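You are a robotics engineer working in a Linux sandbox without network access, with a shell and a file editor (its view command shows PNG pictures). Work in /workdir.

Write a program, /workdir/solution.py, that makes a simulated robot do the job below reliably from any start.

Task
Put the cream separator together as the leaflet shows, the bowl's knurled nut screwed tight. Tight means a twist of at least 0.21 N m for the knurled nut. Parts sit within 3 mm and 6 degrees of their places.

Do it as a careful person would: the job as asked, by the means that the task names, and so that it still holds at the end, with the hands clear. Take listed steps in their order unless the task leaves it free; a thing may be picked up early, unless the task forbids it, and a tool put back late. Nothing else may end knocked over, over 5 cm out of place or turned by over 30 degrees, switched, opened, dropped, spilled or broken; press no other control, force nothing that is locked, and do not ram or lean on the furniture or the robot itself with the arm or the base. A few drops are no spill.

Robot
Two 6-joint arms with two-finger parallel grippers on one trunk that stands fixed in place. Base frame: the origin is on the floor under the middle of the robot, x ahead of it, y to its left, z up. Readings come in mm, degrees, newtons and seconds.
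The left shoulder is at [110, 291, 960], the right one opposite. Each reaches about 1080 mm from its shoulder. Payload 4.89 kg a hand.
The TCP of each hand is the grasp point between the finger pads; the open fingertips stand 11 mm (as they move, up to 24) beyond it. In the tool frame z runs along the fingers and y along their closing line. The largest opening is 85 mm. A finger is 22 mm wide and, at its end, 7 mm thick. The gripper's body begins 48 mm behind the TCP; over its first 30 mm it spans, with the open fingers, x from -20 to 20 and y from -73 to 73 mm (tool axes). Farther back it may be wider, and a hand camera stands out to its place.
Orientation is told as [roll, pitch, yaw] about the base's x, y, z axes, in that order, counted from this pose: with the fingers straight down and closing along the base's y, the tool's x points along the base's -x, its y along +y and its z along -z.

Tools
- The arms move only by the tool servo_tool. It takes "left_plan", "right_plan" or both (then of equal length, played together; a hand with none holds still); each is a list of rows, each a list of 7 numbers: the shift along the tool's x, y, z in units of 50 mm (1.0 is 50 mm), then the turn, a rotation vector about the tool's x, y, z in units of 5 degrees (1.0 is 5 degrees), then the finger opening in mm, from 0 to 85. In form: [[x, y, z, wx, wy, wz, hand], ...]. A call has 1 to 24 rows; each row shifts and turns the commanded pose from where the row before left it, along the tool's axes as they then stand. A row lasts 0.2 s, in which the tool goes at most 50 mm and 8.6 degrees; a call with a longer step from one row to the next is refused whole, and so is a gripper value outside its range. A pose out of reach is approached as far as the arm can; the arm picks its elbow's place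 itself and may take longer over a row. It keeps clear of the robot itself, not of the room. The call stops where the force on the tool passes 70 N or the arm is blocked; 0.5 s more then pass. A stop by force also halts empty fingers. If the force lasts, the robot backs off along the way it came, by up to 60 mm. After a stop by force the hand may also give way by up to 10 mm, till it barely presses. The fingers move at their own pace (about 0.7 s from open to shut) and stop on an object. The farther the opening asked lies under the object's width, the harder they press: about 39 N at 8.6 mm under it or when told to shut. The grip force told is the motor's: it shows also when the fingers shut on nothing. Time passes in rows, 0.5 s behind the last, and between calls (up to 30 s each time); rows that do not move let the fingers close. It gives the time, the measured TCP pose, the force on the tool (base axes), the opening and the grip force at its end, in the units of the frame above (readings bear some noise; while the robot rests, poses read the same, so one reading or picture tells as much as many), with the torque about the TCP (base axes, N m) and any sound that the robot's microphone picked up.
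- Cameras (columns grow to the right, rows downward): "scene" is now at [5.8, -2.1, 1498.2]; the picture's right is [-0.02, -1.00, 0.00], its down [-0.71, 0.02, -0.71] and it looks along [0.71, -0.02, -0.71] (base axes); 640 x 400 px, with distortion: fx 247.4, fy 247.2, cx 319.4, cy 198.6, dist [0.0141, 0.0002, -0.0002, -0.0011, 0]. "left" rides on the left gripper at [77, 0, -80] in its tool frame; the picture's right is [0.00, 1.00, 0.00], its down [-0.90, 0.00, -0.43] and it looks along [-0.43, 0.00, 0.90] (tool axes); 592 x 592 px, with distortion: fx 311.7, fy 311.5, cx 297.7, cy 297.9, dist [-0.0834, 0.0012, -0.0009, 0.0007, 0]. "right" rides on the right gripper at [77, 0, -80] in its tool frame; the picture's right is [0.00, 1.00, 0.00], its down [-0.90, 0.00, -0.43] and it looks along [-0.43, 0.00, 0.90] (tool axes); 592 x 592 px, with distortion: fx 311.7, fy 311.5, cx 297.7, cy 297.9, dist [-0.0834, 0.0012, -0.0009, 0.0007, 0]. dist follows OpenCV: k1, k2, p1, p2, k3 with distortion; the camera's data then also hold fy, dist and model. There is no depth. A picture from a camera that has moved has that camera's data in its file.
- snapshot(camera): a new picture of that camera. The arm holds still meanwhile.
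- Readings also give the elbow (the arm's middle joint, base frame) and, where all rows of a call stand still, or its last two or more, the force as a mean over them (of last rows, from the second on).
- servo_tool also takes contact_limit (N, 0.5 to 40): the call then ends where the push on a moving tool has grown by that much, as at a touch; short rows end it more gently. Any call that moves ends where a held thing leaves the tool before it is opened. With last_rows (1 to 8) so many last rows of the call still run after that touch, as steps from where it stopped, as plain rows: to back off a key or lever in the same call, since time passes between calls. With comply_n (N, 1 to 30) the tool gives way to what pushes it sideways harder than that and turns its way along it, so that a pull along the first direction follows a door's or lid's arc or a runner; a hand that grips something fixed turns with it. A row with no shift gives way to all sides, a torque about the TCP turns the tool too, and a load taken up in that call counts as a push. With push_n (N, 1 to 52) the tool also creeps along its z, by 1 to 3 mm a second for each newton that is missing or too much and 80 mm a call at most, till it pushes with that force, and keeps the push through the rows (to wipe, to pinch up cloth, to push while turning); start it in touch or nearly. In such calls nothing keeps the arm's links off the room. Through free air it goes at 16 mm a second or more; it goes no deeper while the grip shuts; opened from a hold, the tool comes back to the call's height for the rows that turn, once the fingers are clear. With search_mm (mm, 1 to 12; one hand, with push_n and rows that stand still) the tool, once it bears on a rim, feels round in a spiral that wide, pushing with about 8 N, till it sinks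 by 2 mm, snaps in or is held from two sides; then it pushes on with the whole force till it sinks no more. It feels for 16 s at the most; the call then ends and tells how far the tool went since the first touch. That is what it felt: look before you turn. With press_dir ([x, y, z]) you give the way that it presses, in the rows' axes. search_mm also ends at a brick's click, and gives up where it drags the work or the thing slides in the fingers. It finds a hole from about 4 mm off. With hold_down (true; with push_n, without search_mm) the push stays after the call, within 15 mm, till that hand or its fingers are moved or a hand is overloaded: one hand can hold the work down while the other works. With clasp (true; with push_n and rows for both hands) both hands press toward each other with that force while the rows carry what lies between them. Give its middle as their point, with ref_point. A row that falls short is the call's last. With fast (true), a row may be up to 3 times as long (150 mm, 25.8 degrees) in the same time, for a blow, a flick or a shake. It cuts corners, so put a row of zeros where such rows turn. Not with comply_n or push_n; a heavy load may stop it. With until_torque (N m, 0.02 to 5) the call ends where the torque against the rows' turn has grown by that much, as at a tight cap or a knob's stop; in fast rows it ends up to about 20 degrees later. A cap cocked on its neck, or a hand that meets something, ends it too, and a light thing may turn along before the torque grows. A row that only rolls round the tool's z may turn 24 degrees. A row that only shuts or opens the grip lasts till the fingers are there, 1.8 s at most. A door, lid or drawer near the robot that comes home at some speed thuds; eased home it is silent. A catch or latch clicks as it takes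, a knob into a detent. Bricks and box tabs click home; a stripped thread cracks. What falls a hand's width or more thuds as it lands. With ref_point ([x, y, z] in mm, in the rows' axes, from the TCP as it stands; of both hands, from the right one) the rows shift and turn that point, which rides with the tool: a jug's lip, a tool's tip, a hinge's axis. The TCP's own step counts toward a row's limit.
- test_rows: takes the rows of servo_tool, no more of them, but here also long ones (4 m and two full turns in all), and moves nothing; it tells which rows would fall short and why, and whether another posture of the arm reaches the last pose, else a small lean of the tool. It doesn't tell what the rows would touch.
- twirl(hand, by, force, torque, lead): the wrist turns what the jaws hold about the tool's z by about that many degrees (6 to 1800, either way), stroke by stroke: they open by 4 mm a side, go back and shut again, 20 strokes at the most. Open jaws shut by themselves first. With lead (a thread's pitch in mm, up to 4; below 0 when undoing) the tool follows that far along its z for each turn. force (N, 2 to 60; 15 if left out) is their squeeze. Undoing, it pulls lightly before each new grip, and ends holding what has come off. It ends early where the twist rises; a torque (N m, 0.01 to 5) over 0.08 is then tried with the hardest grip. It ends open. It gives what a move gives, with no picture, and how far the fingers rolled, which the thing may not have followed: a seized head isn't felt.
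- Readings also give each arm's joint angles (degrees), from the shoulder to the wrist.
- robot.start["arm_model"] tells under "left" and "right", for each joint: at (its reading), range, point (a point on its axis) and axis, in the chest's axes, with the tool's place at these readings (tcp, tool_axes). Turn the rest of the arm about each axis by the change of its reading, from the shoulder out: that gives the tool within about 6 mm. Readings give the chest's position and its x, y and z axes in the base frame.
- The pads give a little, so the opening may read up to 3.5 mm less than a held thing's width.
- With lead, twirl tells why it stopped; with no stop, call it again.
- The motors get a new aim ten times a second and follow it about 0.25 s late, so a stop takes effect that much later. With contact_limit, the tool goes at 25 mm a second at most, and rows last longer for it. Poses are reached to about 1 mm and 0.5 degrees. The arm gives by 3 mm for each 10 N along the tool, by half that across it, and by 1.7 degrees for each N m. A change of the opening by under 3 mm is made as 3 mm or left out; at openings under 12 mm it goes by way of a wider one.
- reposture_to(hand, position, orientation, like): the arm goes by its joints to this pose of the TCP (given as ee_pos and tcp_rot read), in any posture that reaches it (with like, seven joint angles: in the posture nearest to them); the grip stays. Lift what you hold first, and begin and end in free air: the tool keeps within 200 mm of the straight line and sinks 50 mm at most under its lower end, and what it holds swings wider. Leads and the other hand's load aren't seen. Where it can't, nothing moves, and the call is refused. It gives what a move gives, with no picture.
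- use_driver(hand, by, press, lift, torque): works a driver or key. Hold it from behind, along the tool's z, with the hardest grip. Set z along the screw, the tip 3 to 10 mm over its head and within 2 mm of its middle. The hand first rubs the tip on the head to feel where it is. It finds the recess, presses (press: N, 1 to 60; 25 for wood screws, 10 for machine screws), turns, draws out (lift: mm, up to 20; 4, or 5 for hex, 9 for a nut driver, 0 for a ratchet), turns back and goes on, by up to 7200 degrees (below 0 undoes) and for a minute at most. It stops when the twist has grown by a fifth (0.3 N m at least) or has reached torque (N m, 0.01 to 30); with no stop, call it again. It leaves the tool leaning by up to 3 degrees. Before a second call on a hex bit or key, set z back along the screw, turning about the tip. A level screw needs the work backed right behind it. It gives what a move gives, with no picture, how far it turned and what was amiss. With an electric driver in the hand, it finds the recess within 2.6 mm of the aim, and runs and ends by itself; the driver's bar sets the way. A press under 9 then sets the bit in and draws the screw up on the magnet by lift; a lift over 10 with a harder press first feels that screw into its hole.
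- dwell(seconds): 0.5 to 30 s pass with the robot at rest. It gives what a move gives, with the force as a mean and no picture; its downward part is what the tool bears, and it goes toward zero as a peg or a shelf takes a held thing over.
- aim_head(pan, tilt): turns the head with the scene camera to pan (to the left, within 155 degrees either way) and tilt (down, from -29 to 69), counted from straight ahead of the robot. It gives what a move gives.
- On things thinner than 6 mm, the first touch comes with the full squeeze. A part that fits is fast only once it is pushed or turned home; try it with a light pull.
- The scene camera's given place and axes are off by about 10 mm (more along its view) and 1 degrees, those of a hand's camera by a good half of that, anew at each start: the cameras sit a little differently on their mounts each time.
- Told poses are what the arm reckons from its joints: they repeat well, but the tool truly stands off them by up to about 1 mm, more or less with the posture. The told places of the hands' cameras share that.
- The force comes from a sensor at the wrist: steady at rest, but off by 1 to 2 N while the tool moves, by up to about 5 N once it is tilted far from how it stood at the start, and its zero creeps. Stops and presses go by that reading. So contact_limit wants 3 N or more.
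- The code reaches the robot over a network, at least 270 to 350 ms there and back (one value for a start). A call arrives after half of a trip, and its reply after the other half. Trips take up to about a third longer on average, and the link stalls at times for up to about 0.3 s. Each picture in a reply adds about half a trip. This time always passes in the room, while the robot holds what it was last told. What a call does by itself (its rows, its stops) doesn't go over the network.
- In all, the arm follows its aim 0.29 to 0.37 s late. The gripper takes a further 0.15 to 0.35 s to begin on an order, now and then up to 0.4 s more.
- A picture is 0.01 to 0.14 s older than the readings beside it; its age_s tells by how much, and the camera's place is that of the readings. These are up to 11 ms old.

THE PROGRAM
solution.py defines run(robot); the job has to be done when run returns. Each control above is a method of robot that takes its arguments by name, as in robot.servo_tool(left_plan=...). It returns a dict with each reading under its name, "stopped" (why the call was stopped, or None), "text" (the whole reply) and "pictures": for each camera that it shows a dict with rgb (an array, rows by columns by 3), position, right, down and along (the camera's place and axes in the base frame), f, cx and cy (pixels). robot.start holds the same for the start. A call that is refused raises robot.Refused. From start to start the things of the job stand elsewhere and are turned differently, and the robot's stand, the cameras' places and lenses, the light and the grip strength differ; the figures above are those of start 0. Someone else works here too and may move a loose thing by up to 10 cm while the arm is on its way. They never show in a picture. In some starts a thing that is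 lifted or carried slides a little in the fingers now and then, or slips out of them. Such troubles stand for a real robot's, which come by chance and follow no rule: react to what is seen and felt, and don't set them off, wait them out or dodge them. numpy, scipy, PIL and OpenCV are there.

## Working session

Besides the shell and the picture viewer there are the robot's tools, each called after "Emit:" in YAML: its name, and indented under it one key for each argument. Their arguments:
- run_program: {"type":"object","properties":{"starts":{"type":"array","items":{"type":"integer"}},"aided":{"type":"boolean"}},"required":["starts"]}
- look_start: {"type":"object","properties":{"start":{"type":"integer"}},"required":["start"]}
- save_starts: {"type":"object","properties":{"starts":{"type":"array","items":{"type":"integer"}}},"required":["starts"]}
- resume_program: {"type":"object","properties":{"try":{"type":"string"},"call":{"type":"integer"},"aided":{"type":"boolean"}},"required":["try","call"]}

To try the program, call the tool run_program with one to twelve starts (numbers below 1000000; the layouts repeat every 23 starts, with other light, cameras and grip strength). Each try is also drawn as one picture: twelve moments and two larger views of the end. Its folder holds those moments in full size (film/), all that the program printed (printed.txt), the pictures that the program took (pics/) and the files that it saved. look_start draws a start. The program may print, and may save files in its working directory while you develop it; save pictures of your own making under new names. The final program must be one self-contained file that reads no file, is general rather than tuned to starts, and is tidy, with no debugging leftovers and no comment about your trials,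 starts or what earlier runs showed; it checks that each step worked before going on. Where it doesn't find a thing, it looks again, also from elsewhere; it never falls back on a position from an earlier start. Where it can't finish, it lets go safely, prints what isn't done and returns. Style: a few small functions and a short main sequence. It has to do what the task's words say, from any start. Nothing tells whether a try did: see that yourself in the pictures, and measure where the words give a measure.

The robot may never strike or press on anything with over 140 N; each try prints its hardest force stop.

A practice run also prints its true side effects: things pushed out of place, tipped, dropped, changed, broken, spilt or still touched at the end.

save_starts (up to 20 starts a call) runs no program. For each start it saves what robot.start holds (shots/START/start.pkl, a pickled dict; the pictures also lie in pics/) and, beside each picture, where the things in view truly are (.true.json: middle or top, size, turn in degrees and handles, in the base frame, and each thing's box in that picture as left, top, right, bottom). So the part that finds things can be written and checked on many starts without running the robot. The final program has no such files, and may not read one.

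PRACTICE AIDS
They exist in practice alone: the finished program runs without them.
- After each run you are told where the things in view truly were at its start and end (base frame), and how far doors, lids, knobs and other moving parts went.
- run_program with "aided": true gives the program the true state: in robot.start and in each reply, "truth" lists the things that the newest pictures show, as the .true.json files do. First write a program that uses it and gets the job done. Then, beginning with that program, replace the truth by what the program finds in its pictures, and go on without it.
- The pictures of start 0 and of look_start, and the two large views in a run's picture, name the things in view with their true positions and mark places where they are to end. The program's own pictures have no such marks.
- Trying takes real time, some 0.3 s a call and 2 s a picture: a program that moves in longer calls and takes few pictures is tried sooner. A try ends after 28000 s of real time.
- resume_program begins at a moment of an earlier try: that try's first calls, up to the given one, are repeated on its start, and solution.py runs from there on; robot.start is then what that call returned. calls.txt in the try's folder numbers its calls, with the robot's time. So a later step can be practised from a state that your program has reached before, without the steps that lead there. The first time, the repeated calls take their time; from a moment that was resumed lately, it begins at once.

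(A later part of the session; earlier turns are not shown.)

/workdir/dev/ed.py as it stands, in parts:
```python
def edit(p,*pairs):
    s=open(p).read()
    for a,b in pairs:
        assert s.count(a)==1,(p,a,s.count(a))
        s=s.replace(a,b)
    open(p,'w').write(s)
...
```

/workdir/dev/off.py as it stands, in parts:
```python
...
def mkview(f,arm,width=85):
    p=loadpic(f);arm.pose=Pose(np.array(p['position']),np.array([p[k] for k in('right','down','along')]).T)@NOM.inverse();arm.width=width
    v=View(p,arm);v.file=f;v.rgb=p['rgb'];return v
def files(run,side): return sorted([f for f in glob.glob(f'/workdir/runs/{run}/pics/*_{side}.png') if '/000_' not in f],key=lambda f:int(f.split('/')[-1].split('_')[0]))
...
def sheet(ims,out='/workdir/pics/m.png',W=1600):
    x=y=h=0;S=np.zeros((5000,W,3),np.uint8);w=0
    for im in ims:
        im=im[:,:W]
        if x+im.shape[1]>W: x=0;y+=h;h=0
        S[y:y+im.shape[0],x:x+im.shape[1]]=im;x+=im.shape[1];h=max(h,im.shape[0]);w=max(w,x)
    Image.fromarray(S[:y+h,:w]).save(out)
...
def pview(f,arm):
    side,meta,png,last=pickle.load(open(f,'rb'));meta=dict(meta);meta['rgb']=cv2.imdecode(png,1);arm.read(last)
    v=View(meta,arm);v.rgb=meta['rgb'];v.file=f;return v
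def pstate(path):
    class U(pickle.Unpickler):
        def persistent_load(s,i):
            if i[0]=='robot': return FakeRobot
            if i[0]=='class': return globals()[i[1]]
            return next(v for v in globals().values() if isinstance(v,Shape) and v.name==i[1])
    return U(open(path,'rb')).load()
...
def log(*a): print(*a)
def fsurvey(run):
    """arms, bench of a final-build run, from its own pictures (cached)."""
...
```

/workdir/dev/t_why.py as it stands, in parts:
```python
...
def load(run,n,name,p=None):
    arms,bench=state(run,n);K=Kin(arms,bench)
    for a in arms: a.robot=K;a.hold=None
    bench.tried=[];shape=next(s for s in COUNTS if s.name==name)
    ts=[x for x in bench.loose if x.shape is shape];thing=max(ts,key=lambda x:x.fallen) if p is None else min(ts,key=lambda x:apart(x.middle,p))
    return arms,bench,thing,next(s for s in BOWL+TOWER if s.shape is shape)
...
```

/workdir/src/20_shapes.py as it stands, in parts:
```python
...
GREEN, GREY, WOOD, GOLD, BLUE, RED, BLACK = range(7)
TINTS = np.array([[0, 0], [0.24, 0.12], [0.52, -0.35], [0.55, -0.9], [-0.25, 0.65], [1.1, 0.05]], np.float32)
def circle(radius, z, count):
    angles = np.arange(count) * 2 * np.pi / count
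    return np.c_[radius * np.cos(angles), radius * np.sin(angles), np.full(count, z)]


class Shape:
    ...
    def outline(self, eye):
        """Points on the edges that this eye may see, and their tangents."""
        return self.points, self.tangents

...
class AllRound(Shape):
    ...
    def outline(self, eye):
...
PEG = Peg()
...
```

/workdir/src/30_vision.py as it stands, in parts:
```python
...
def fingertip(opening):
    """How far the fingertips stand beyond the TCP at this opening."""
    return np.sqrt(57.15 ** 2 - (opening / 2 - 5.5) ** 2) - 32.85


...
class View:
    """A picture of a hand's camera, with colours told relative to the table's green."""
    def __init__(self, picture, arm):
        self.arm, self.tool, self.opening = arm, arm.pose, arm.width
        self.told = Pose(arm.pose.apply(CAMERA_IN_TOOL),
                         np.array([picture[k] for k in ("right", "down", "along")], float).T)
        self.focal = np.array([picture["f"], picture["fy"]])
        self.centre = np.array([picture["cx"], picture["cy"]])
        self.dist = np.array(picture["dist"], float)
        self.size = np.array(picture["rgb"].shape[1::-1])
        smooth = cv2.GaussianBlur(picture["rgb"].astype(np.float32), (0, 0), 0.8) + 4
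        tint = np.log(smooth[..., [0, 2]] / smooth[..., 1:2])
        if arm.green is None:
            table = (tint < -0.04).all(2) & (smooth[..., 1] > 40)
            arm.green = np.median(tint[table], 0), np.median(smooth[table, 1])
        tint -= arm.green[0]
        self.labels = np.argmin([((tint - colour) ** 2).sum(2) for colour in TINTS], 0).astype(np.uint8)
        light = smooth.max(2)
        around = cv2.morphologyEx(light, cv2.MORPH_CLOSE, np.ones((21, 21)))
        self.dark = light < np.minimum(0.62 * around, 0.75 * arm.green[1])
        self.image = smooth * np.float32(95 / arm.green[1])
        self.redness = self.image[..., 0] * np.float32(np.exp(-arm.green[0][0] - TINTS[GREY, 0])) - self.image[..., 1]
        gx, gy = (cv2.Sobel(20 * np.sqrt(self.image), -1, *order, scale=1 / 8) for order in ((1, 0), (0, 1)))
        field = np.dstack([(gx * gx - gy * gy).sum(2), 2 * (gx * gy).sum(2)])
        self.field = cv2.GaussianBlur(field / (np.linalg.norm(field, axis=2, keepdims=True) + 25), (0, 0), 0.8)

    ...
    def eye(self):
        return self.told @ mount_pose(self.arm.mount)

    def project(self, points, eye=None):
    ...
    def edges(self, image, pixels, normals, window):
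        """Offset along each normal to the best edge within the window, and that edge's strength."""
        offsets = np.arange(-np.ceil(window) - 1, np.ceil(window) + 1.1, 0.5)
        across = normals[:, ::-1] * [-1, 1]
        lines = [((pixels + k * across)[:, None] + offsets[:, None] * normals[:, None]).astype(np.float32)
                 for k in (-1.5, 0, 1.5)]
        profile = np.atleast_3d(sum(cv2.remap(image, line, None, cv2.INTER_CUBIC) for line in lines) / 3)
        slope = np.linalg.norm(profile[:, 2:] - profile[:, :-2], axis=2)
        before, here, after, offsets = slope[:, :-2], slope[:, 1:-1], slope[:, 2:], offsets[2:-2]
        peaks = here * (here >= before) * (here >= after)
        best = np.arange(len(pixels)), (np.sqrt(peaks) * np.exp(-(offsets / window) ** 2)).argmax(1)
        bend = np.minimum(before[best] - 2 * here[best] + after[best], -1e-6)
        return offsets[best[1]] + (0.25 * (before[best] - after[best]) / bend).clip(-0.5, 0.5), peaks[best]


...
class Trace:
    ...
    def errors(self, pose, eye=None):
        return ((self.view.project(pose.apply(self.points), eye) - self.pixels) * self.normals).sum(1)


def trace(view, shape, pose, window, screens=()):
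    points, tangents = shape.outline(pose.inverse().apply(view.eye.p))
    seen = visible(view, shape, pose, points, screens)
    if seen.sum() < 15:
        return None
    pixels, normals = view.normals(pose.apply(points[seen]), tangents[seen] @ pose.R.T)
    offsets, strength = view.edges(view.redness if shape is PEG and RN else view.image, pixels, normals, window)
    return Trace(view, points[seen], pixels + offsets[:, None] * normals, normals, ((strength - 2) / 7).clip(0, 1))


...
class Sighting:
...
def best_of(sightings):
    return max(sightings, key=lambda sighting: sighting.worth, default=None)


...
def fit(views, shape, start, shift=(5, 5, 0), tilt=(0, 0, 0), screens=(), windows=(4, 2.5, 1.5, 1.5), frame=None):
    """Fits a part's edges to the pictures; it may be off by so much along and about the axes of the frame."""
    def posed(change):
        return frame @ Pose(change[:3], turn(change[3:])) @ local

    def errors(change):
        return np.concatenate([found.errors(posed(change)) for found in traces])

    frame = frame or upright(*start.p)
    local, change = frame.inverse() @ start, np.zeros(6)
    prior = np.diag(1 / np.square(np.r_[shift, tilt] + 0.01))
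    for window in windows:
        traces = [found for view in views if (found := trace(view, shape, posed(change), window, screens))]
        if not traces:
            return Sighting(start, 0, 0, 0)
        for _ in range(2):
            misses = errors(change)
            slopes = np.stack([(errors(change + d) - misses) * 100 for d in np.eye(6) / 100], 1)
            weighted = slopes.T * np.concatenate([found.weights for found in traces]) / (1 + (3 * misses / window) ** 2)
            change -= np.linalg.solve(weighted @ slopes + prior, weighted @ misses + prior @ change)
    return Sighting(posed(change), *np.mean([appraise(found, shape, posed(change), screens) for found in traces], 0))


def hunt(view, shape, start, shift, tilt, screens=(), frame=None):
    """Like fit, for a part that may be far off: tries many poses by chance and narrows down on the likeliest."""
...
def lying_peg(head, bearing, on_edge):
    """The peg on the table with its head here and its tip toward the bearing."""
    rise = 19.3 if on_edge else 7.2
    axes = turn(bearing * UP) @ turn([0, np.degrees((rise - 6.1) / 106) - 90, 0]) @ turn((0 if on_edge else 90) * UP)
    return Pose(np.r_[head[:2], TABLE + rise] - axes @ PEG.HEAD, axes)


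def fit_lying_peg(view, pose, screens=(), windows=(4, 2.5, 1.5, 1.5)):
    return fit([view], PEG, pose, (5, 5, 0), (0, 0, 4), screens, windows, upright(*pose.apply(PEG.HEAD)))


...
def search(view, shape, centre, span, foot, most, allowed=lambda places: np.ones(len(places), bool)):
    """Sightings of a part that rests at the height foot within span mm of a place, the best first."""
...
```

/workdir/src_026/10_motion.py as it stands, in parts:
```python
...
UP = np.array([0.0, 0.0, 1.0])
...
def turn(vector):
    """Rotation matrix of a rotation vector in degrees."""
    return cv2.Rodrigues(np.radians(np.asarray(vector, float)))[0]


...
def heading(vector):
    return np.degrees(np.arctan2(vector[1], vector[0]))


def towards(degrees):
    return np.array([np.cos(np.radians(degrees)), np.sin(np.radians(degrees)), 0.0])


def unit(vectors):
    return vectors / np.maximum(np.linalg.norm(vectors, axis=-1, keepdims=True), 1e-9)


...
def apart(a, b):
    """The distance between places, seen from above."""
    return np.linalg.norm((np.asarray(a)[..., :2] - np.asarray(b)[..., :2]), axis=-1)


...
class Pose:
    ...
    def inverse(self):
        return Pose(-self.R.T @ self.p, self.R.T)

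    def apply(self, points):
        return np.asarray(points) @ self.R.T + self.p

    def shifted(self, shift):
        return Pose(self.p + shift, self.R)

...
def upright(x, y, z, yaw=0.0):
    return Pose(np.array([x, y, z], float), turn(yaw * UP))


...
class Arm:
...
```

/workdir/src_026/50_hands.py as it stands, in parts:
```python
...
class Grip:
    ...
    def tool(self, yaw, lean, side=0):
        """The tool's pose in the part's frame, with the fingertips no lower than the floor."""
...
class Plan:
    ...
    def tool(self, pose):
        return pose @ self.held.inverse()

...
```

View /workdir/pics/m.png

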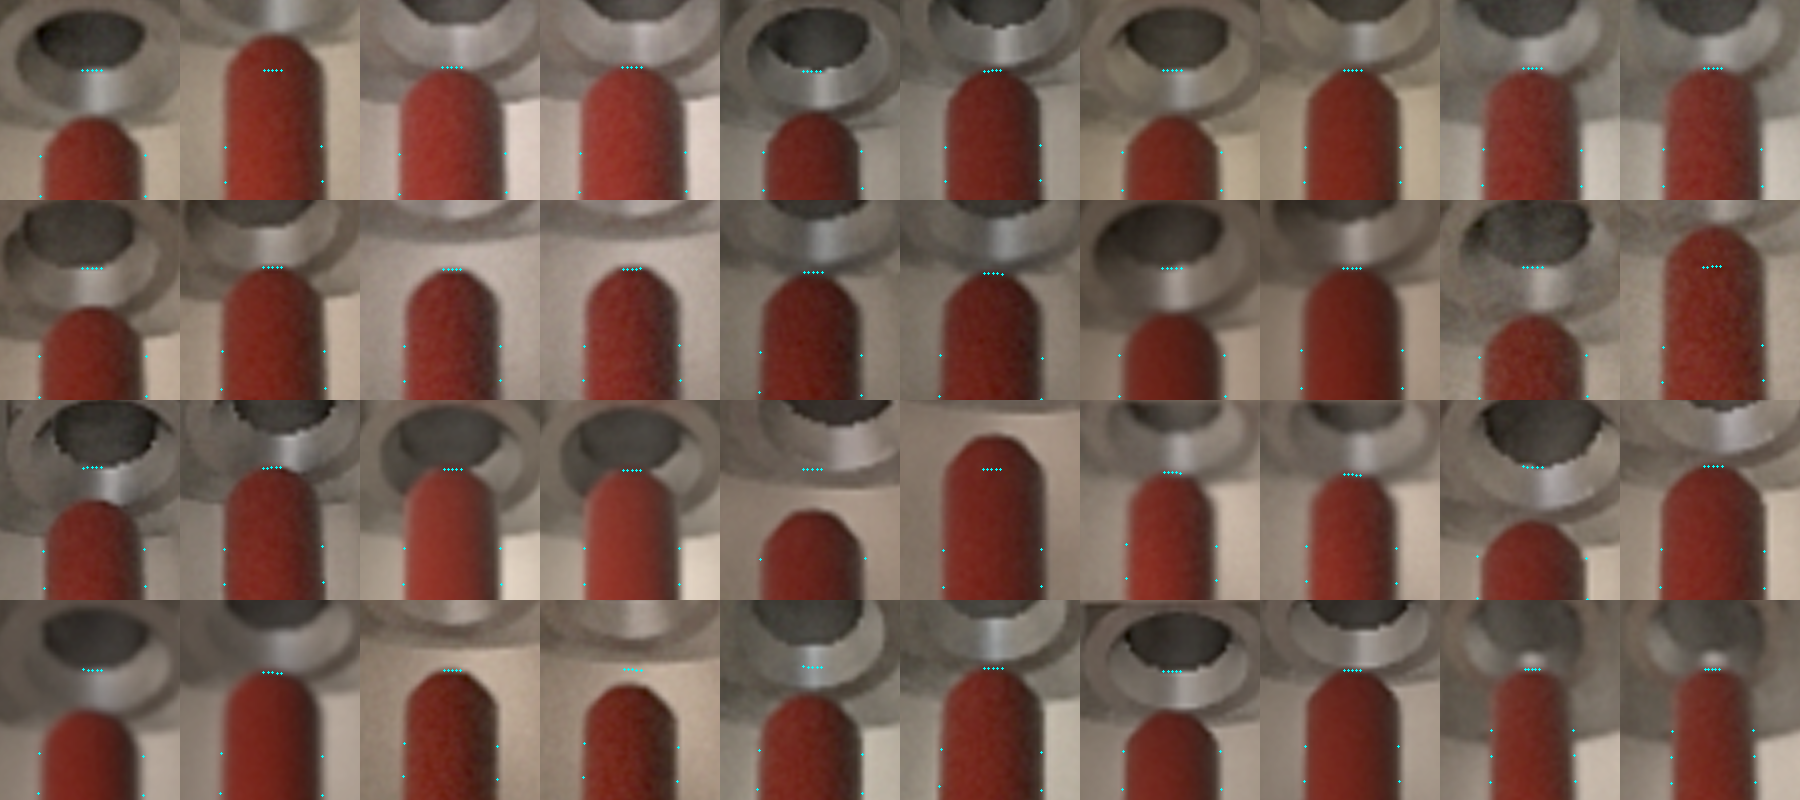

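```bash
cd /workdir/dev && cat > mk_pegset.py <<'EOF'
from off import *
S={}
for run in sys.argv[1:]:
    if os.path.exists(f'/workdir/runs/{run}/log.txt'):
        arms,bench=pstate(sorted(glob.glob(f'/workdir/runs/{run}/state_*'))[0])[:2];F=sorted(glob.glob(f'/workdir/runs/{run}/v*.pkl'))[-14:];V=[pview(f,arms[pickle.load(open(f,'rb'))[0]=='right']) for f in F]
    else:
        arms,bench=fsurvey(run);F=sorted(files(run,'left')+files(run,'right'),key=lambda f:int(f.split('/')[-1].split('_')[0]))[-14:];V=[mkview(f,arms['_right' in f],37.2) for f in F]
    h=bench.housing.pose.p
    I=[i for i,v in enumerate(V) if apart(v.tool.p,h)<40 and v.tool.p[2]>1090 and v.tool.R[0,2]>0.4]
    if len(I)<2: continue
    vs=[V[I[0]-2],V[I[0]-1],V[I[0]],V[I[-1]]];vs[0].opening=vs[3].opening=85
    S[run[-2:]]=(h,[(dict(rgb=v.rgb,f=v.focal[0],fy=v.focal[1],cx=v.centre[0],cy=v.centre[1],dist=v.dist,right=v.told.R[:,0],down=v.told.R[:,1],along=v.told.R[:,2]),v.tool.p,v.tool.R,v.opening,v.arm.side,v.arm.mount,v.arm.green) for v in vs])
    print(run,[round(v.opening,1) for v in vs],[v.tool.p.round() for v in vs])
pickle.dump(S,open('/tmp/pegset.pkl','wb'))
EOF
cat >> off.py <<'EOF'
def pegset():
    for k,(h,L) in pickle.load(open('/tmp/pegset.pkl','rb')).items():
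        V=[]
        for pic,p,R,w,side,mount,green in L:
            a=Arm(FakeRobot,side);a.pose=Pose(p,R);a.width=w;a.mount=mount;a.green=green;v=View(pic,a);v.rgb=pic['rgb'];V.append(v)
        yield k,h,V
EOF
python3 mk_pegset.py 025_start{23,24,25,27,28,29,30,31,33,34} 026_start{35,36,37,38,39,40,41,42,43,44} | cut -c1-200 | head -30
python3 - <<'EOF'
from off import *
ims=[]
for k,h,V in pegset():
    if k in ('24','30','36','37','41','42','44','38'):
        for v in V[1:3]:
            ims.append(cv2.resize((255*(v.rgb[290:420,215:380]/255)**.7).astype(np.uint8),None,fx=2.6,fy=2.6,interpolation=cv2.INTER_CUBIC))
sheet(ims,W=1750)
EOF
```

```text
025_start23 [85, 38.1, 38.1, 85] [array([ 800., -328.,  808.]), array([ 800., -328.,  796.]), array([ 732.,   -0., 1119.]), array([ 731.,    0., 1151.])]
025_start24 [85, 38.0, 38.0, 85] [array([603., 548., 807.]), array([601., 544., 796.]), array([ 730.,  101., 1118.]), array([ 730.,  101., 1149.])]
025_start25 [85, 38.1, 38.1, 85] [array([563., 447., 807.]), array([565., 447., 797.]), array([ 730.,  -50., 1119.]), array([ 732.,  -50., 1148.])]
025_start27 [85, 38.0, 38.0, 85] [array([767., 396., 807.]), array([767., 396., 796.]), array([ 733.,  -50., 1119.]), array([ 732.,  -49., 1150.])]
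025_start28 [85, 38.0, 38.0, 85] [array([644., 460., 807.]), array([644., 460., 796.]), array([ 733.,  -51., 1124.]), array([ 732.,  -51., 1148.])]
025_start29 [85, 38.0, 38.0, 85] [array([809., 438., 808.]), array([809., 438., 795.]), array([ 731.,   -0., 1118.]), array([ 732.,   -2., 1150.])]
025_start30 [85, 38.1, 38.1, 85] [array([791., 520., 807.]), array([791., 519., 796.]), array([ 779.,   49., 1119.]), array([ 775.,   47., 1149.])]
025_start31 [85, 37.9, 37.9, 85] [array([794., 356., 807.]), array([792., 356., 796.]), array([ 731., -100., 1118.]), array([ 731.,  -99., 1152.])]
025_start33 [85, 38.0, 38.0, 85] [array([855., 483., 808.]), array([855., 484., 796.]), array([ 780.,    0., 1118.]), array([ 780.,    0., 1152.])]
025_start34 [85, 38.1, 38.1, 85] [array([788., 386., 807.]), array([788., 386., 796.]), array([ 731.,  -50., 1120.]), array([ 732.,  -49., 1148.])]
026_start35 [85, 37.2, 37.2, 85] [array([723., 328., 806.]), array([722., 328., 796.]), array([ 783., -101., 1119.]), array([ 784., -100., 1148.])]
026_start36 [85, 37.2, 37.2, 85] [array([943., 237., 807.]), array([942., 237., 796.]), array([ 733.,   49., 1118.]), array([ 723.,   49., 1160.])]
026_start37 [85, 37.2, 37.2, 85] [array([858., 412., 807.]), array([857., 413., 795.]), array([ 733.,    1., 1116.]), array([ 731.,    2., 1167.])]
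026_start38 [85, 37.2, 37.2, 85] [array([ 799., -288.,  806.]), array([ 800., -289.,  795.]), array([ 730.,   49., 1118.]), array([ 733.,   50., 1150.])]
026_start39 [85, 37.2, 37.2, 85] [array([873., 356., 807.]), array([873., 356., 795.]), array([ 782.,  -50., 1120.]), array([ 782.,  -49., 1147.])]
026_start40 [85, 37.2, 37.2, 85] [array([671., 519., 807.]), array([672., 520., 796.]), array([ 781.,   50., 1119.]), array([ 781.,   49., 1150.])]
026_start41 [85, 37.2, 37.2, 85] [array([952., 310., 807.]), array([952., 309., 795.]), array([ 780.,   -1., 1118.]), array([ 780.,   -3., 1147.])]
026_start42 [85, 37.2, 37.2, 85] [array([728., 436., 807.]), array([728., 436., 795.]), array([ 734.,    1., 1119.]), array([ 735.,    1., 1150.])]
026_start43 [85, 37.2, 37.2, 85] [array([833., 435., 806.]), array([833., 435., 796.]), array([ 729.,   -3., 1118.]), array([ 731.,   -2., 1149.])]
026_start44 [85, 37.2, 37.2, 85] [array([874., 468., 804.]), array([874., 467., 792.]), array([ 784.,   -1., 1122.]), array([ 783.,   -2., 1143.])]
```

View /workdir/pics/m.png

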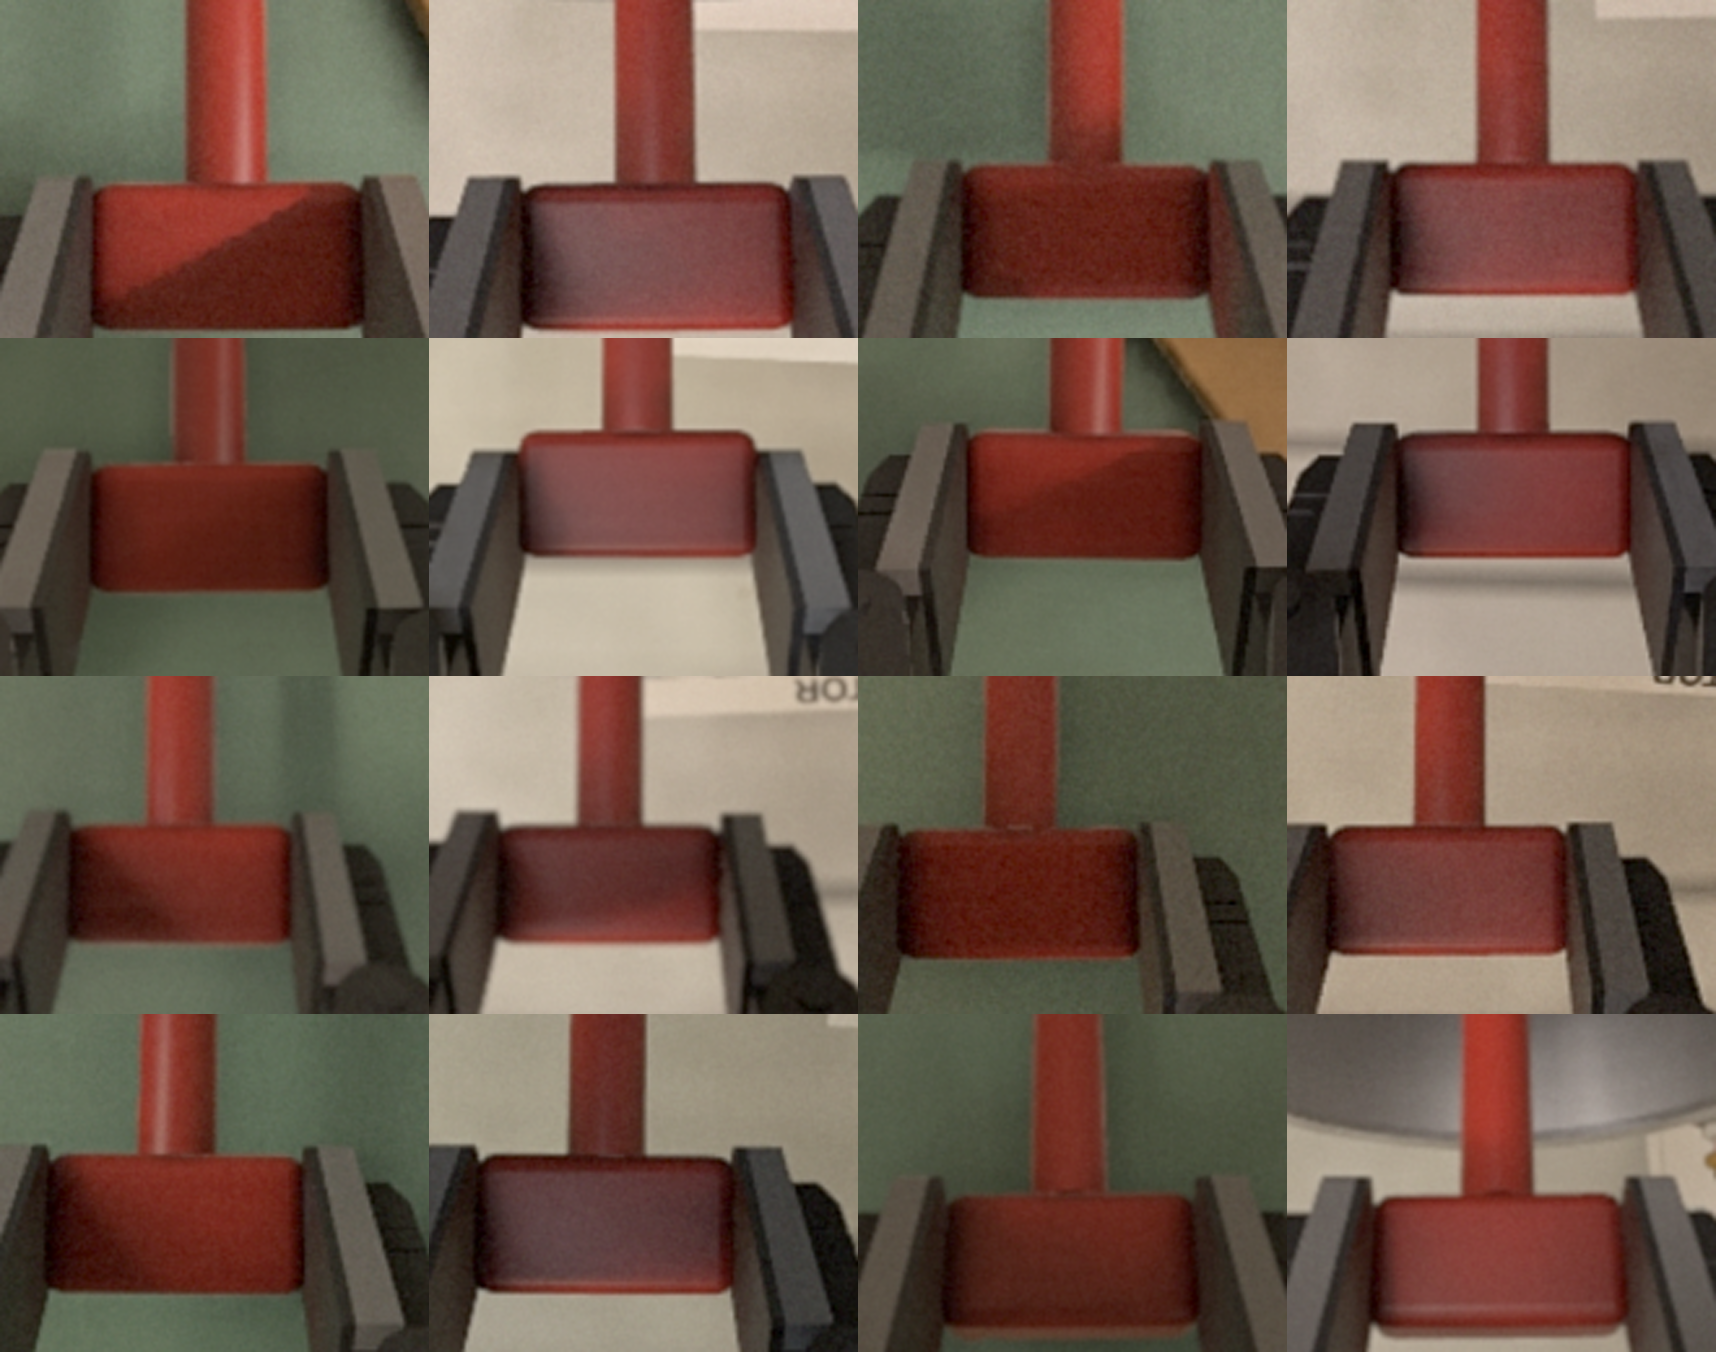

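```bash
cd /workdir/dev && cat > t_tip.py <<'EOF'
from off import *
import off
off.RN=False
def tiprow(v):
    col=int(round(v.project(v.tool.apply((fingertip(37.4)-8)*UP))[0]));r=v.redness[:300,col-12:col+13].max(1);top=np.median(r[260:300]);i=299
    while i>0 and r[i]>0.45*np.median(r[i:i+12] if i<288 else r[288:]): i-=1
    return i+(0.45*np.median(r[i+1:i+13])-r[i])/(r[i+1]-r[i])
for k,h,V in pegset():
    s=search(V[0],PEG,V[0].tool.p,15,745,1)[0];head=s.pose.apply(PEG.HEAD)
    print(k,'tip rows',[round(tiprow(v),1) for v in V[1:3]],'lean',[round(np.degrees(np.arccos(-v.tool.R[2,2])),1) for v in V[1:]],'spot',abs(s.pose.R[2,0])>.5,round(s.worth,2),'head in tool',V[1].tool.shifted(-30*UP).inverse().apply(head).round(1),'tip row if level',V[1].project(s.pose.p+30*UP)[1].round(1))
EOF
python3 t_tip.py
```

```text
23 tip rows [np.float32(146.9), np.float32(147.5)] lean [np.float64(35.0), np.float64(54.1), np.float64(54.8)] spot False 0.78 head in tool [-4.   0.3 20.4] tip row if level 153.2
24 tip rows [np.float32(120.2), np.float32(122.2)] lean [np.float64(35.2), np.float64(54.4), np.float64(54.1)] spot True 0.29 head in tool [83.4  4.4 67. ] tip row if level 416.1
25 tip rows [np.float32(142.0), np.float32(142.1)] lean [np.float64(35.2), np.float64(53.5), np.float64(53.1)] spot False 0.51 head in tool [-5.1  3.1 20.5] tip row if level 148.4
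27 tip rows [np.float32(130.6), np.float32(130.7)] lean [np.float64(34.9), np.float64(54.0), np.float64(54.2)] spot True 0.42 head in tool [82.   2.9 65.6] tip row if level 394.6
28 tip rows [np.float32(104.9), np.float32(105.2)] lean [np.float64(34.9), np.float64(53.7), np.float64(53.4)] spot False 0.37 head in tool [ 0.7 -3.3 22.9] tip row if level 110.7
29 tip rows [np.float32(124.1), np.float32(124.6)] lean [np.float64(35.2), np.float64(54.3), np.float64(54.4)] spot True 0.3 head in tool [72.8  1.7 58.8] tip row if level 444.4
30 tip rows [np.float32(129.5), np.float32(139.5)] lean [np.float64(34.6), np.float64(55.3), np.float64(54.1)] spot False 0.46 head in tool [-3.4  0.4 20. ] tip row if level 133.8
31 tip rows [np.float32(145.1), np.float32(145.4)] lean [np.float64(35.1), np.float64(55.0), np.float64(55.1)] spot False 0.61 head in tool [-3.7 -1.3 20.5] tip row if level 150.5
33 tip rows [np.float32(125.1), np.float32(125.5)] lean [np.float64(34.7), np.float64(55.3), np.float64(55.4)] spot False 0.6 head in tool [-4.1 -0.1 19.5] tip row if level 131.6
34 tip rows [np.float32(121.0), np.float32(120.7)] lean [np.float64(35.2), np.float64(53.9), np.float64(53.6)] spot True 0.32 head in tool [80.5  2.5 65.3] tip row if level 413.0
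35 tip rows [np.float32(121.5), np.float32(121.5)] lean [np.float64(34.9), np.float64(53.9), np.float64(53.5)] spot False 0.39 head in tool [-3.9 -6.5 19.8] tip row if level 127.0
36 tip rows [np.float32(126.9), np.float32(117.0)] lean [np.float64(35.1), np.float64(54.0), np.float64(59.1)] spot False 0.47 head in tool [-4.4 -3.9 19.6] tip row if level 132.3
37 tip rows [np.float32(93.7), np.float32(101.1)] lean [np.float64(35.2), np.float64(62.2), np.float64(62.3)] spot False 0.51 head in tool [-4.  -2.2 19. ] tip row if level 125.9
38 tip rows [np.float32(145.8), np.float32(146.1)] lean [np.float64(35.1), np.float64(54.8), np.float64(54.7)] spot False 0.61 head in tool [-4.  -0.1 19.3] tip row if level 151.5
39 tip rows [np.float32(122.0), np.float32(122.1)] lean [np.float64(35.3), np.float64(53.8), np.float64(53.4)] spot False 0.56 head in tool [-4.1 -1.9 19.4] tip row if level 127.8
40 tip rows [np.float32(136.9), np.float32(137.3)] lean [np.float64(35.1), np.float64(53.8), np.float64(54.5)] spot False 0.82 head in tool [-3.7  0.2 19.8] tip row if level 141.5
41 tip rows [np.float32(133.3), np.float32(142.3)] lean [np.float64(34.7), np.float64(55.1), np.float64(53.1)] spot False 0.62 head in tool [-3.5 -0.7 19.6] tip row if level 138.6
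42 tip rows [np.float32(118.8), np.float32(119.0)] lean [np.float64(35.0), np.float64(53.8), np.float64(54.3)] spot False 0.39 head in tool [-3.5 -4.6 19.5] tip row if level 125.7
43 tip rows [np.float32(139.4), np.float32(139.6)] lean [np.float64(34.9), np.float64(54.3), np.float64(53.9)] spot False 0.65 head in tool [-3.9 -1.3 19.6] tip row if level 143.5
44 tip rows [np.float32(188.5), np.float32(189.0)] lean [np.float64(55.0), np.float64(34.3), np.float64(33.8)] spot False 0.68 head in tool [-5.5 -0.7 18.7] tip row if level 192.5
```

```bash
cd /workdir/dev && cat > t_tip2.py <<'EOF'
from off import *
import off
ims=[]
for k,h,V in pegset():
    v=V[0];out=[]
    T=V[1].tool.shifted(-30*UP);head0=T.apply([-4,0,19.5]);b=heading(T.R[:,0])
    for off.RN in (False,True):
        S=search(v,PEG,head0+50*towards(b),15,745,1);s=S[0]
        f,e=(best_of(fit_lying_peg(v,lying_peg(head0+d*towards(b),b,e)) for d in (-3,0,3)) for e in (False,True))
        t=trace(v,PEG,f.pose,2.5);er=t.errors(f.pose);rad=np.sign(((v.project(f.pose.apply(t.points))-v.project(f.pose.apply(t.points*[0,0,1])))*t.normals).sum(1));shaft=(t.points[:,2]>6)&(t.points[:,2]<99)
        out.append(f"srch {'E' if abs(s.pose.R[2,0])>.5 else 'F'} {s.worth:.2f} d{np.linalg.norm(s.pose.p-f.pose.p):5.1f} flat m{f.match:.2f} c{f.colour:.2f} edge m{e.match:.2f} w{np.median(-er[shaft]*rad[shaft]):.1f} {T.inverse().apply(f.pose.apply(PEG.HEAD)).round(1)}")
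        if k in ('24','28','35','42'):
            im=cv2.resize((255*(v.rgb/255)**.7).astype(np.uint8),None,fx=3,fy=3,interpolation=cv2.INTER_CUBIC)
            for u in v.project(f.pose.apply(PEG.outline(f.pose.inverse().apply(v.eye.p))[0])): cv2.circle(im,tuple(int(x) for x in((u+.5)*3-.5).round()),1,(0,255,255),-1)
            c=(v.project(f.pose.apply(62*UP))*3).astype(int);ims.append(im[c[1]-330:c[1]+400,c[0]-110:c[0]+110])
    print(k,' || '.join(out),flush=True)
sheet(ims,W=1800)
EOF
python3 t_tip2.py
```

```text
23 srch F 0.78 d  0.4 flat m0.74 c0.93 edge m0.76 w0.7 [-4.   0.3 20.4] || srch F 0.97 d  0.0 flat m0.97 c0.93 edge m0.80 w0.1 [-4.   0.4 20.4]
24 srch E 0.29 d120.1 flat m0.83 c0.80 edge m0.73 w0.4 [-4.2  0.6 20. ] || srch F 0.99 d  0.0 flat m0.99 c0.80 edge m0.75 w0.1 [-4.3  1.5 20. ]
25 srch F 0.51 d  1.7 flat m0.92 c0.72 edge m0.78 w-0.0 [-5.  -0.5 20.6] || srch F 0.99 d  0.0 flat m0.99 c0.78 edge m0.76 w0.0 [-5.  -0.5 20.6]
27 srch E 0.42 d122.5 flat m0.81 c0.75 edge m0.64 w0.1 [-4.   0.3 20.4] || srch F 1.00 d  0.0 flat m1.00 c0.70 edge m0.80 w0.1 [-4.   0.8 20.4]
28 srch F 0.37 d  5.6 flat m0.55 c0.82 edge m0.61 w0.2 [-0.7  0.1 21.9] || srch F 0.95 d  3.0 flat m0.66 c0.70 edge m0.67 w0.1 [-1.5  0.3 21.4]
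29 srch E 0.30 d133.7 flat m0.75 c0.85 edge m0.65 w0.9 [-3.9  0.  19.5] || srch F 0.99 d  0.0 flat m0.99 c0.82 edge m0.80 w0.1 [-3.8  0.1 19.6]
30 srch F 0.46 d  3.8 flat m0.74 c0.78 edge m0.69 w0.1 [-3.4  0.4 20. ] || srch F 0.97 d  0.0 flat m0.97 c0.72 edge m0.76 w0.0 [-3.4  0.3 20. ]
31 srch F 0.61 d  2.0 flat m0.71 c0.82 edge m0.69 w0.2 [-3.6  0.5 20.5] || srch F 0.96 d  0.2 flat m0.97 c0.72 edge m0.80 w0.1 [-3.9  0.5 20.4]
33 srch F 0.60 d  0.1 flat m0.61 c0.82 edge m0.69 w1.1 [-4.1  0.3 19.5] || srch F 0.97 d  0.0 flat m0.97 c0.88 edge m0.82 w0.1 [-4.1  0.1 19.5]
34 srch E 0.32 d123.5 flat m0.67 c0.82 edge m0.76 w0.9 [-4.5 -0.1 20.2] || srch E 0.71 d  3.1 flat m0.99 c0.85 edge m0.82 w0.2 [-4.4 -0.6 20.3]
35 srch F 0.39 d  4.3 flat m0.86 c0.72 edge m0.72 w0.0 [-3.4  0.1 20.1] || srch F 0.99 d  0.0 flat m0.99 c0.70 edge m0.82 w0.0 [-3.7  0.  19.9]
36 srch F 0.47 d  1.1 flat m0.78 c0.85 edge m0.75 w0.3 [-4.1 -0.9 19.8] || srch F 0.97 d  0.0 flat m0.97 c0.82 edge m0.82 w0.2 [-4.2 -0.5 19.8]
37 srch F 0.51 d  3.6 flat m0.62 c0.80 edge m0.44 w-0.1 [-4.1  0.4 18.9] || srch F 0.71 d  0.8 flat m0.81 c0.93 edge m0.56 w0.7 [-4.2  1.3 18.9]
38 srch F 0.61 d  0.4 flat m0.65 c0.95 edge m0.62 w0.9 [-4.  -0.1 19.3] || srch F 0.89 d  0.1 flat m0.92 c0.95 edge m0.74 w0.4 [-3.8  0.  19.4]
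39 srch F 0.56 d  1.3 flat m0.71 c0.75 edge m0.75 w0.4 [-4.1 -0.1 19.4] || srch F 0.99 d  0.0 flat m0.99 c0.78 edge m0.80 w0.1 [-4.2 -0.1 19.3]
40 srch F 0.82 d  0.7 flat m0.88 c0.82 edge m0.75 w0.7 [-3.7  0.2 19.8] || srch F 0.97 d  0.0 flat m0.97 c0.75 edge m0.78 w0.0 [-3.8  0.5 19.8]
41 srch F 0.62 d  0.0 flat m0.64 c0.88 edge m0.63 w0.8 [-3.5 -0.6 19.6] || srch F 0.99 d  0.0 flat m0.99 c0.80 edge m0.74 w0.2 [-3.3 -0.4 19.7]
42 srch F 0.39 d  2.4 flat m0.81 c0.80 edge m0.75 w0.6 [-3.1  0.9 19.8] || srch F 0.99 d  0.0 flat m0.99 c0.85 edge m0.80 w0.2 [-3.1  0.9 19.8]
43 srch F 0.65 d  1.9 flat m0.86 c0.82 edge m0.73 w0.2 [-3.8  0.  19.7] || srch F 0.97 d  0.0 flat m0.97 c0.70 edge m0.82 w0.0 [-3.8  0.1 19.7]
44 srch F 0.68 d  0.3 flat m0.68 c0.72 edge m0.66 w0.4 [-5.5  0.2 18.7] || srch F 0.81 d  0.0 flat m0.84 c0.68 edge m0.67 w0.1 [-5.3 -0.3 18.9]
```

View /workdir/pics/m.png

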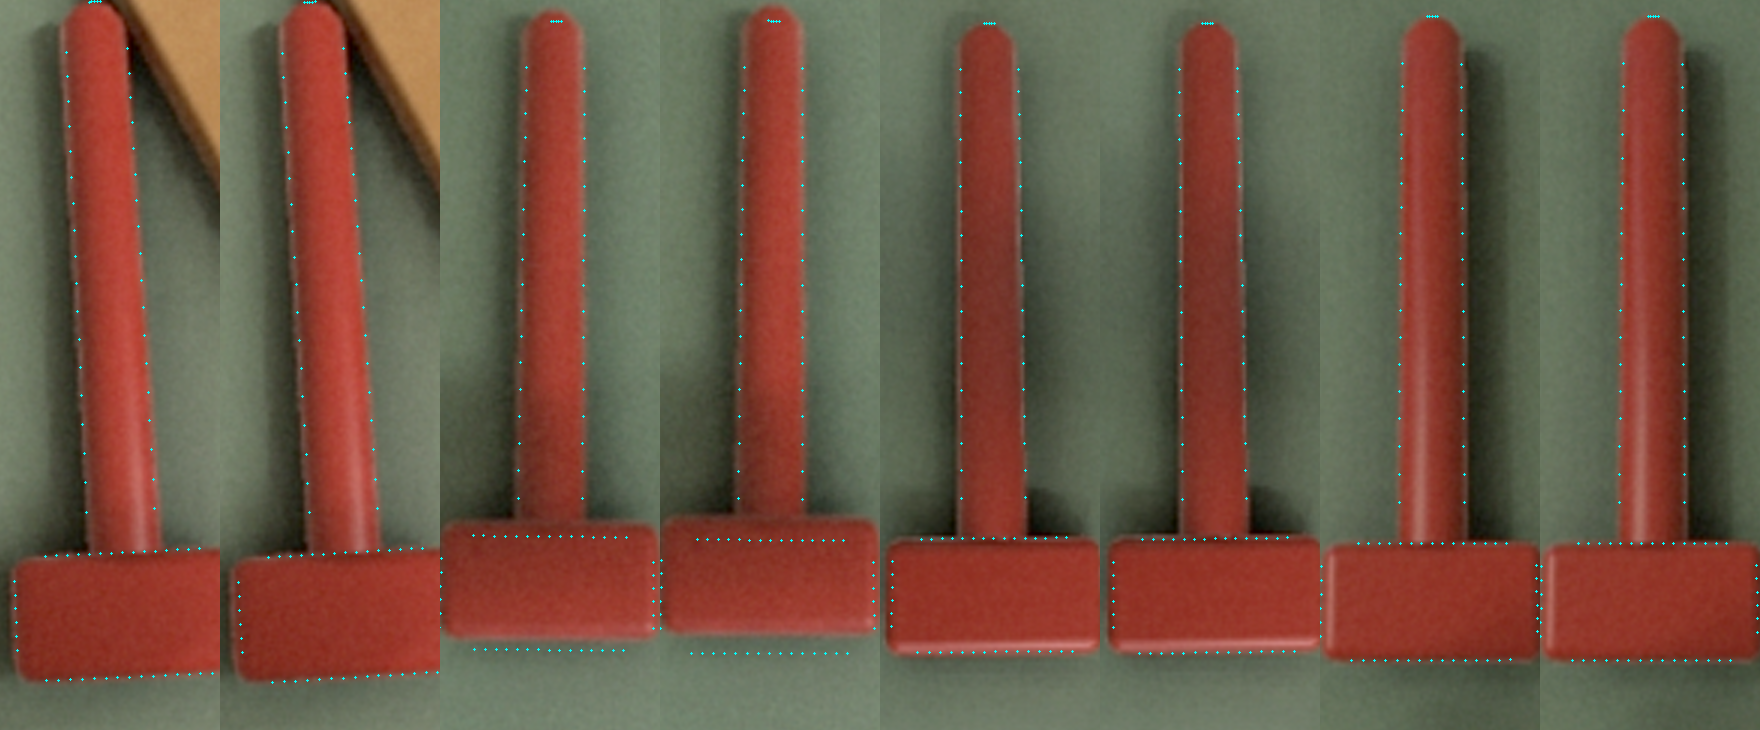

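```bash
cd /workdir/dev && python3 - <<'EOF'
from ed import *
edit('../src/30_vision.py',
("""        self.redness = self.image[..., 0] * np.float32(np.exp(-arm.green[0][0] - TINTS[GREY, 0])) - self.image[..., 1]
""","""        self.redness = self.image[..., 0] * np.float32(np.exp(-arm.green[0][0] - TINTS[GREY, 0])) - self.image[..., 1]
        self.reddened = np.dstack([MIX * self.image, self.redness])
"""),
("view.redness if shape is PEG and RN else view.image","view.reddened if shape is PEG else view.image"),
("np.atleast_3d(sum(cv2.remap(image, line, None, cv2.INTER_CUBIC) for line in lines) / 3)","sum(cv2.remap(image, line, None, cv2.INTER_CUBIC) for line in lines) / 3"),
("""    for window in windows:
        traces""","""    for window in (*WIDE * (shape is PEG), *windows):
        traces"""),
)
EOF
cat > t_tip3.py <<'EOF'
from off import *
import off
def tiprow(v):
    col=int(round(v.project(v.tool.apply((fingertip(37.4)-8)*UP))[0]));r=v.redness[:300,col-12:col+13].max(1);i=299
    while i>0 and r[i]>0.45*np.median(r[i:i+12] if i<288 else r[288:]): i-=1
    return i+(0.45*np.median(r[i+1:i+13])-r[i])/(r[i+1]-r[i])
for off.MIX,off.WIDE in ((0.25,(20,10)),(0.1,(20,10)),(0.4,(20,10)),(0.25,(14,7))):
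    R=[];rng=np.random.default_rng(0)
    for k,h,V in pegset():
        v=V[0];T=V[1].tool.shifted(-30*UP);head0=T.apply([-4,0,19.5]);b=heading(T.R[:,0])
        F=[fit_lying_peg(v,lying_peg(head0+d*towards(b),b,False)) for d in (-5,0,5)];f=best_of(F);e=fit_lying_peg(v,lying_peg(head0,b,True))
        held=T.inverse()@f.pose;held=held.shifted([0,-held.apply(PEG.HEAD)[1],0]);held=Pose(held.p,held.R);row=[f.match,e.match,max(np.linalg.norm(x.pose.p-f.pose.p) for x in F)]
        # fingers square the head
        hd=held.apply(PEG.HEAD);z=unit(held.R[:,2]*[1,0,1]);x=np.array([0,np.sign(held.R[1,0]),0]);Rr=np.c_[x,np.cross(z,x),z];held=Pose(hd-Rr@PEG.HEAD,Rr)
        for w in V[1:3]:
            pads=w.tool@upright(0,0,fingertip(37.4)-8);errs=[]
            for piv in (0,-5,5):
                st=pads@Pose(0*UP,turn([0,piv,0]))@pads.inverse()@w.tool@held
                s=hunt(w,PEG,st,(4,0.3,6),(0.5,12,0.5),frame=pads);P=PEG.outline(s.pose.inverse().apply(w.eye.p))[0][40]
                errs.append(w.project(s.pose.apply(P))[1]-tiprow(w))
                if piv==0: d=(s.pose.apply(PEG.HEAD)-w.tool.apply(hd))@unit(w.tool.apply(hd)-w.eye.p);m=s.match
            row+=[errs[0],max(np.abs(errs)),d,m]
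        R.append(row)
        if (off.MIX,off.WIDE)==(0.25,(20,10)): print(k,np.round(row,2))
    R=np.array(R);print(off.MIX,off.WIDE,'\n med',np.median(R,0).round(2),'\n sd ',R.std(0).round(2),'\n max',np.abs(R).max(0).round(2),flush=True)
EOF
python3 t_tip3.py
```

```text
23 [ 0.9   0.8   0.01 -0.14  0.18  0.51  0.95 -0.87 12.43  0.72  0.97]
24 [ 1.    0.78  0.02  1.49  1.53  0.33  0.97 -0.44 11.26 -0.11  0.95]
25 [ 0.99  0.82  0.   -0.21  0.27 -0.98  0.97 -1.05 10.68 -1.09  0.95]
27 [ 1.    0.75  0.01 -0.31  0.4  -1.54  0.97 -0.7  11.79 -0.51  0.96]
28 [ 0.93  0.69 19.91 -0.3   0.36 -0.8   0.89 -0.41  8.13 -0.12  0.88]
29 [ 0.96  0.8   0.01 -0.31  0.37  0.58  0.98 -0.78 10.4   0.31  0.95]
30 [ 0.94  0.78  0.01 -0.28  0.34  0.37  0.97 -0.43  0.43  0.97  0.98]
31 [ 0.96  0.8   0.01 -0.26  0.31 -0.16  0.97 -0.43  0.53  0.45  0.97]
33 [ 0.96  0.82  0.01 -0.15  0.2   0.06  0.97 -0.84 11.56  1.06  0.95]
34 [ 0.99  0.82  0.01 -0.29  0.34 -1.58  0.97 -0.51 12.05 -0.41  0.97]
35 [ 0.94  0.82  0.01 -0.12  0.22 -0.71  1.   -0.13  8.23 -0.64  0.96]
36 [ 0.89  0.82  0.01  0.05  0.09 -0.78  0.96 -0.07  0.13 -0.85  0.89]
37 [ 0.71  0.56  0.01 -0.11  0.15 -2.09  0.86 -0.37 11.04 -0.76  0.95]
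38 [ 0.86  0.74  0.01 -0.31  0.36 -0.32  0.98 -0.21 10.16  0.37  0.97]
39 [ 0.99  0.8   0.   -0.18  0.24 -1.07  0.97 -0.1  13.78 -0.38  0.95]
40 [ 0.97  0.76  0.01 -0.4   0.42  0.62  0.97 -0.29 10.51  1.19  0.95]
41 [ 0.97  0.74  0.01 -0.41  0.48 -0.66  1.   -0.48 22.17  0.46  0.9 ]
42 [ 0.97  0.75  0.   -0.33  0.4  -1.21  0.98 -1.86 12.62 -1.29  0.97]
43 [ 0.97  0.82  0.   -0.27  0.34 -0.83  0.98 -0.59 10.21 -0.49  0.97]
44 [ 0.91  0.66  0.01 -0.23  0.27  0.51  0.92 -0.3   0.34  1.93  0.89]
0.25 (20, 10) 
 med [ 0.96  0.79  0.01 -0.26  0.34 -0.69  0.97 -0.44 10.6  -0.11  0.95] 
 sd  [0.06 0.06 4.34 0.39 0.28 0.79 0.03 0.4  5.29 0.83 0.03] 
 max [ 1.    0.82 19.91  1.49  1.53  2.09  1.    1.86 22.17  1.93  0.98]
0.1 (20, 10) 
 med [ 0.97  0.79  0.01 -0.27  0.36 -0.78  0.97 -0.23  0.5   0.4   0.95] 
 sd  [0.05 0.07 4.34 0.4  0.29 0.79 0.03 0.17 6.61 0.91 0.04] 
 max [ 1.    0.82 19.91  1.5   1.55  1.99  0.98  0.62 22.07  2.45  0.98]
0.4 (20, 10) 
 med [ 0.89  0.8   0.01 -0.23  0.33 -0.56  0.97 -0.54 10.46 -0.33  0.97] 
 sd  [0.08 0.07 4.34 0.38 0.28 0.83 0.03 0.45 5.03 0.91 0.03] 
 max [ 0.99  0.82 19.93  1.48  1.52  2.18  1.    2.08 22.17  1.72  0.98]
0.25 (14, 7) 
 med [ 0.96  0.78  0.01 -0.26  0.34 -0.69  0.97 -0.48 10.59 -0.12  0.95] 
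 sd  [0.06 0.06 2.41 0.39 2.47 0.79 0.03 2.81 4.93 0.87 0.03] 
 max [ 1.    0.82 11.07  1.49 11.62  2.09  1.   12.03 22.17  1.93  0.97]
```

```bash
cd /workdir/dev && sed -i 's/^for off.MIX,off.WIDE in .*/for off.MIX,off.WIDE in ((0.1,(32,16,8)),(0.1,(24,10)),(0.15,(32,12))):/; s/==(0.25,(20,10))/==(0.1,(32,16,8))/' t_tip3.py && python3 t_tip3.py
```

```text
23 [ 0.97  0.8   0.01 -0.14  0.19  0.54  0.97 -0.54  0.59  0.95  0.95]
24 [ 0.99  0.76  0.01  1.5   1.55  0.23  0.97 -0.22  0.27  0.4   0.94]
25 [ 0.99  0.16  0.01 -0.23  0.29 -1.18  0.97 -0.39  0.49 -0.59  0.97]
27 [ 1.    0.75  0.   -0.32  0.4  -1.61  0.97 -0.4   0.48 -1.03  0.97]
28 [ 0.95  0.71  0.01 -0.31  0.36 -0.91  0.89 -0.24  0.29  0.18  0.88]
29 [ 0.99  0.8   0.01 -0.31  0.36  0.53  0.98 -0.61  0.67  0.9   0.95]
30 [ 0.97  0.78  0.01 -0.3   0.36  0.2   0.97 -0.17  0.22  1.34  0.96]
31 [ 0.96  0.8   0.01 -0.27  0.32 -0.35  0.97 -0.3   0.34  0.89  0.9 ]
33 [ 0.97  0.82  0.01 -0.16  0.22 -0.05  0.97 -0.45  0.52  1.7   0.95]
34 [ 0.99  0.82  0.01 -0.28  0.36 -1.67  0.97 -0.18  0.25  0.39  0.97]
35 [ 0.99  0.82  0.01 -0.15  0.22 -1.19  0.95 -0.04  0.12 -0.44  0.98]
36 [ 0.97  0.82  0.01  0.06  0.11 -0.81  0.98 -0.06  0.09 -0.57  0.86]
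37 [ 0.81  0.56  0.01 -0.09  0.13 -1.99  0.86 -0.16  0.21 -0.45  0.96]
38 [ 0.9   0.74  0.01 -0.34  0.39 -0.7   0.98 -0.03  0.09  0.92  0.95]
39 [ 0.99  0.8   0.01 -0.18  0.24 -1.14  0.97  0.    0.07 -0.03  0.95]
40 [ 0.97  0.78  0.01 -0.4   0.45  0.42  0.97 -0.08  0.13  1.58  0.95]
41 [ 0.99  0.74  0.01 -0.43  0.48 -0.74  0.98 -0.32 22.08  0.71  0.88]
42 [ 0.99  0.21  0.01 -0.33  0.41 -1.25  0.98 -0.31  0.39 -0.91  0.98]
43 [ 0.97  0.82  0.   -0.28  0.36 -0.95  0.98 -0.33  0.37  0.06  0.97]
44 [ 0.84  0.62  0.12 -0.23  0.26  0.49  0.92 -0.14  0.18  2.45  0.89]
0.1 (32, 16, 8) 
 med [ 0.97  0.78  0.01 -0.27  0.36 -0.77  0.97 -0.23  0.28  0.4   0.95] 
 sd  [0.05 0.19 0.02 0.4  0.29 0.78 0.03 0.17 4.75 0.92 0.04] 
 max [ 1.    0.82  0.12  1.5   1.55  1.99  0.98  0.61 22.08  2.45  0.98]
0.1 (24, 10) 
 med [ 0.97  0.79  0.01 -0.27  0.36 -0.78  0.97 -0.23  0.31  0.39  0.95] 
 sd  [0.05 0.07 0.02 0.4  0.29 0.79 0.03 0.17 6.18 0.91 0.04] 
 max [ 1.    0.82  0.12  1.5   1.54  1.99  0.98  0.62 22.07  2.45  0.98]
0.15 (32, 12) 
 med [ 0.97  0.78  0.01 -0.27  0.35 -0.77  0.97 -0.31  0.37  0.12  0.95] 
 sd  [0.05 0.18 0.03 0.39 0.29 0.79 0.03 0.23 5.55 0.93 0.04] 
 max [ 1.    0.82  0.13  1.49  1.54  2.02  0.98  0.82 22.15  2.26  0.98]
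```

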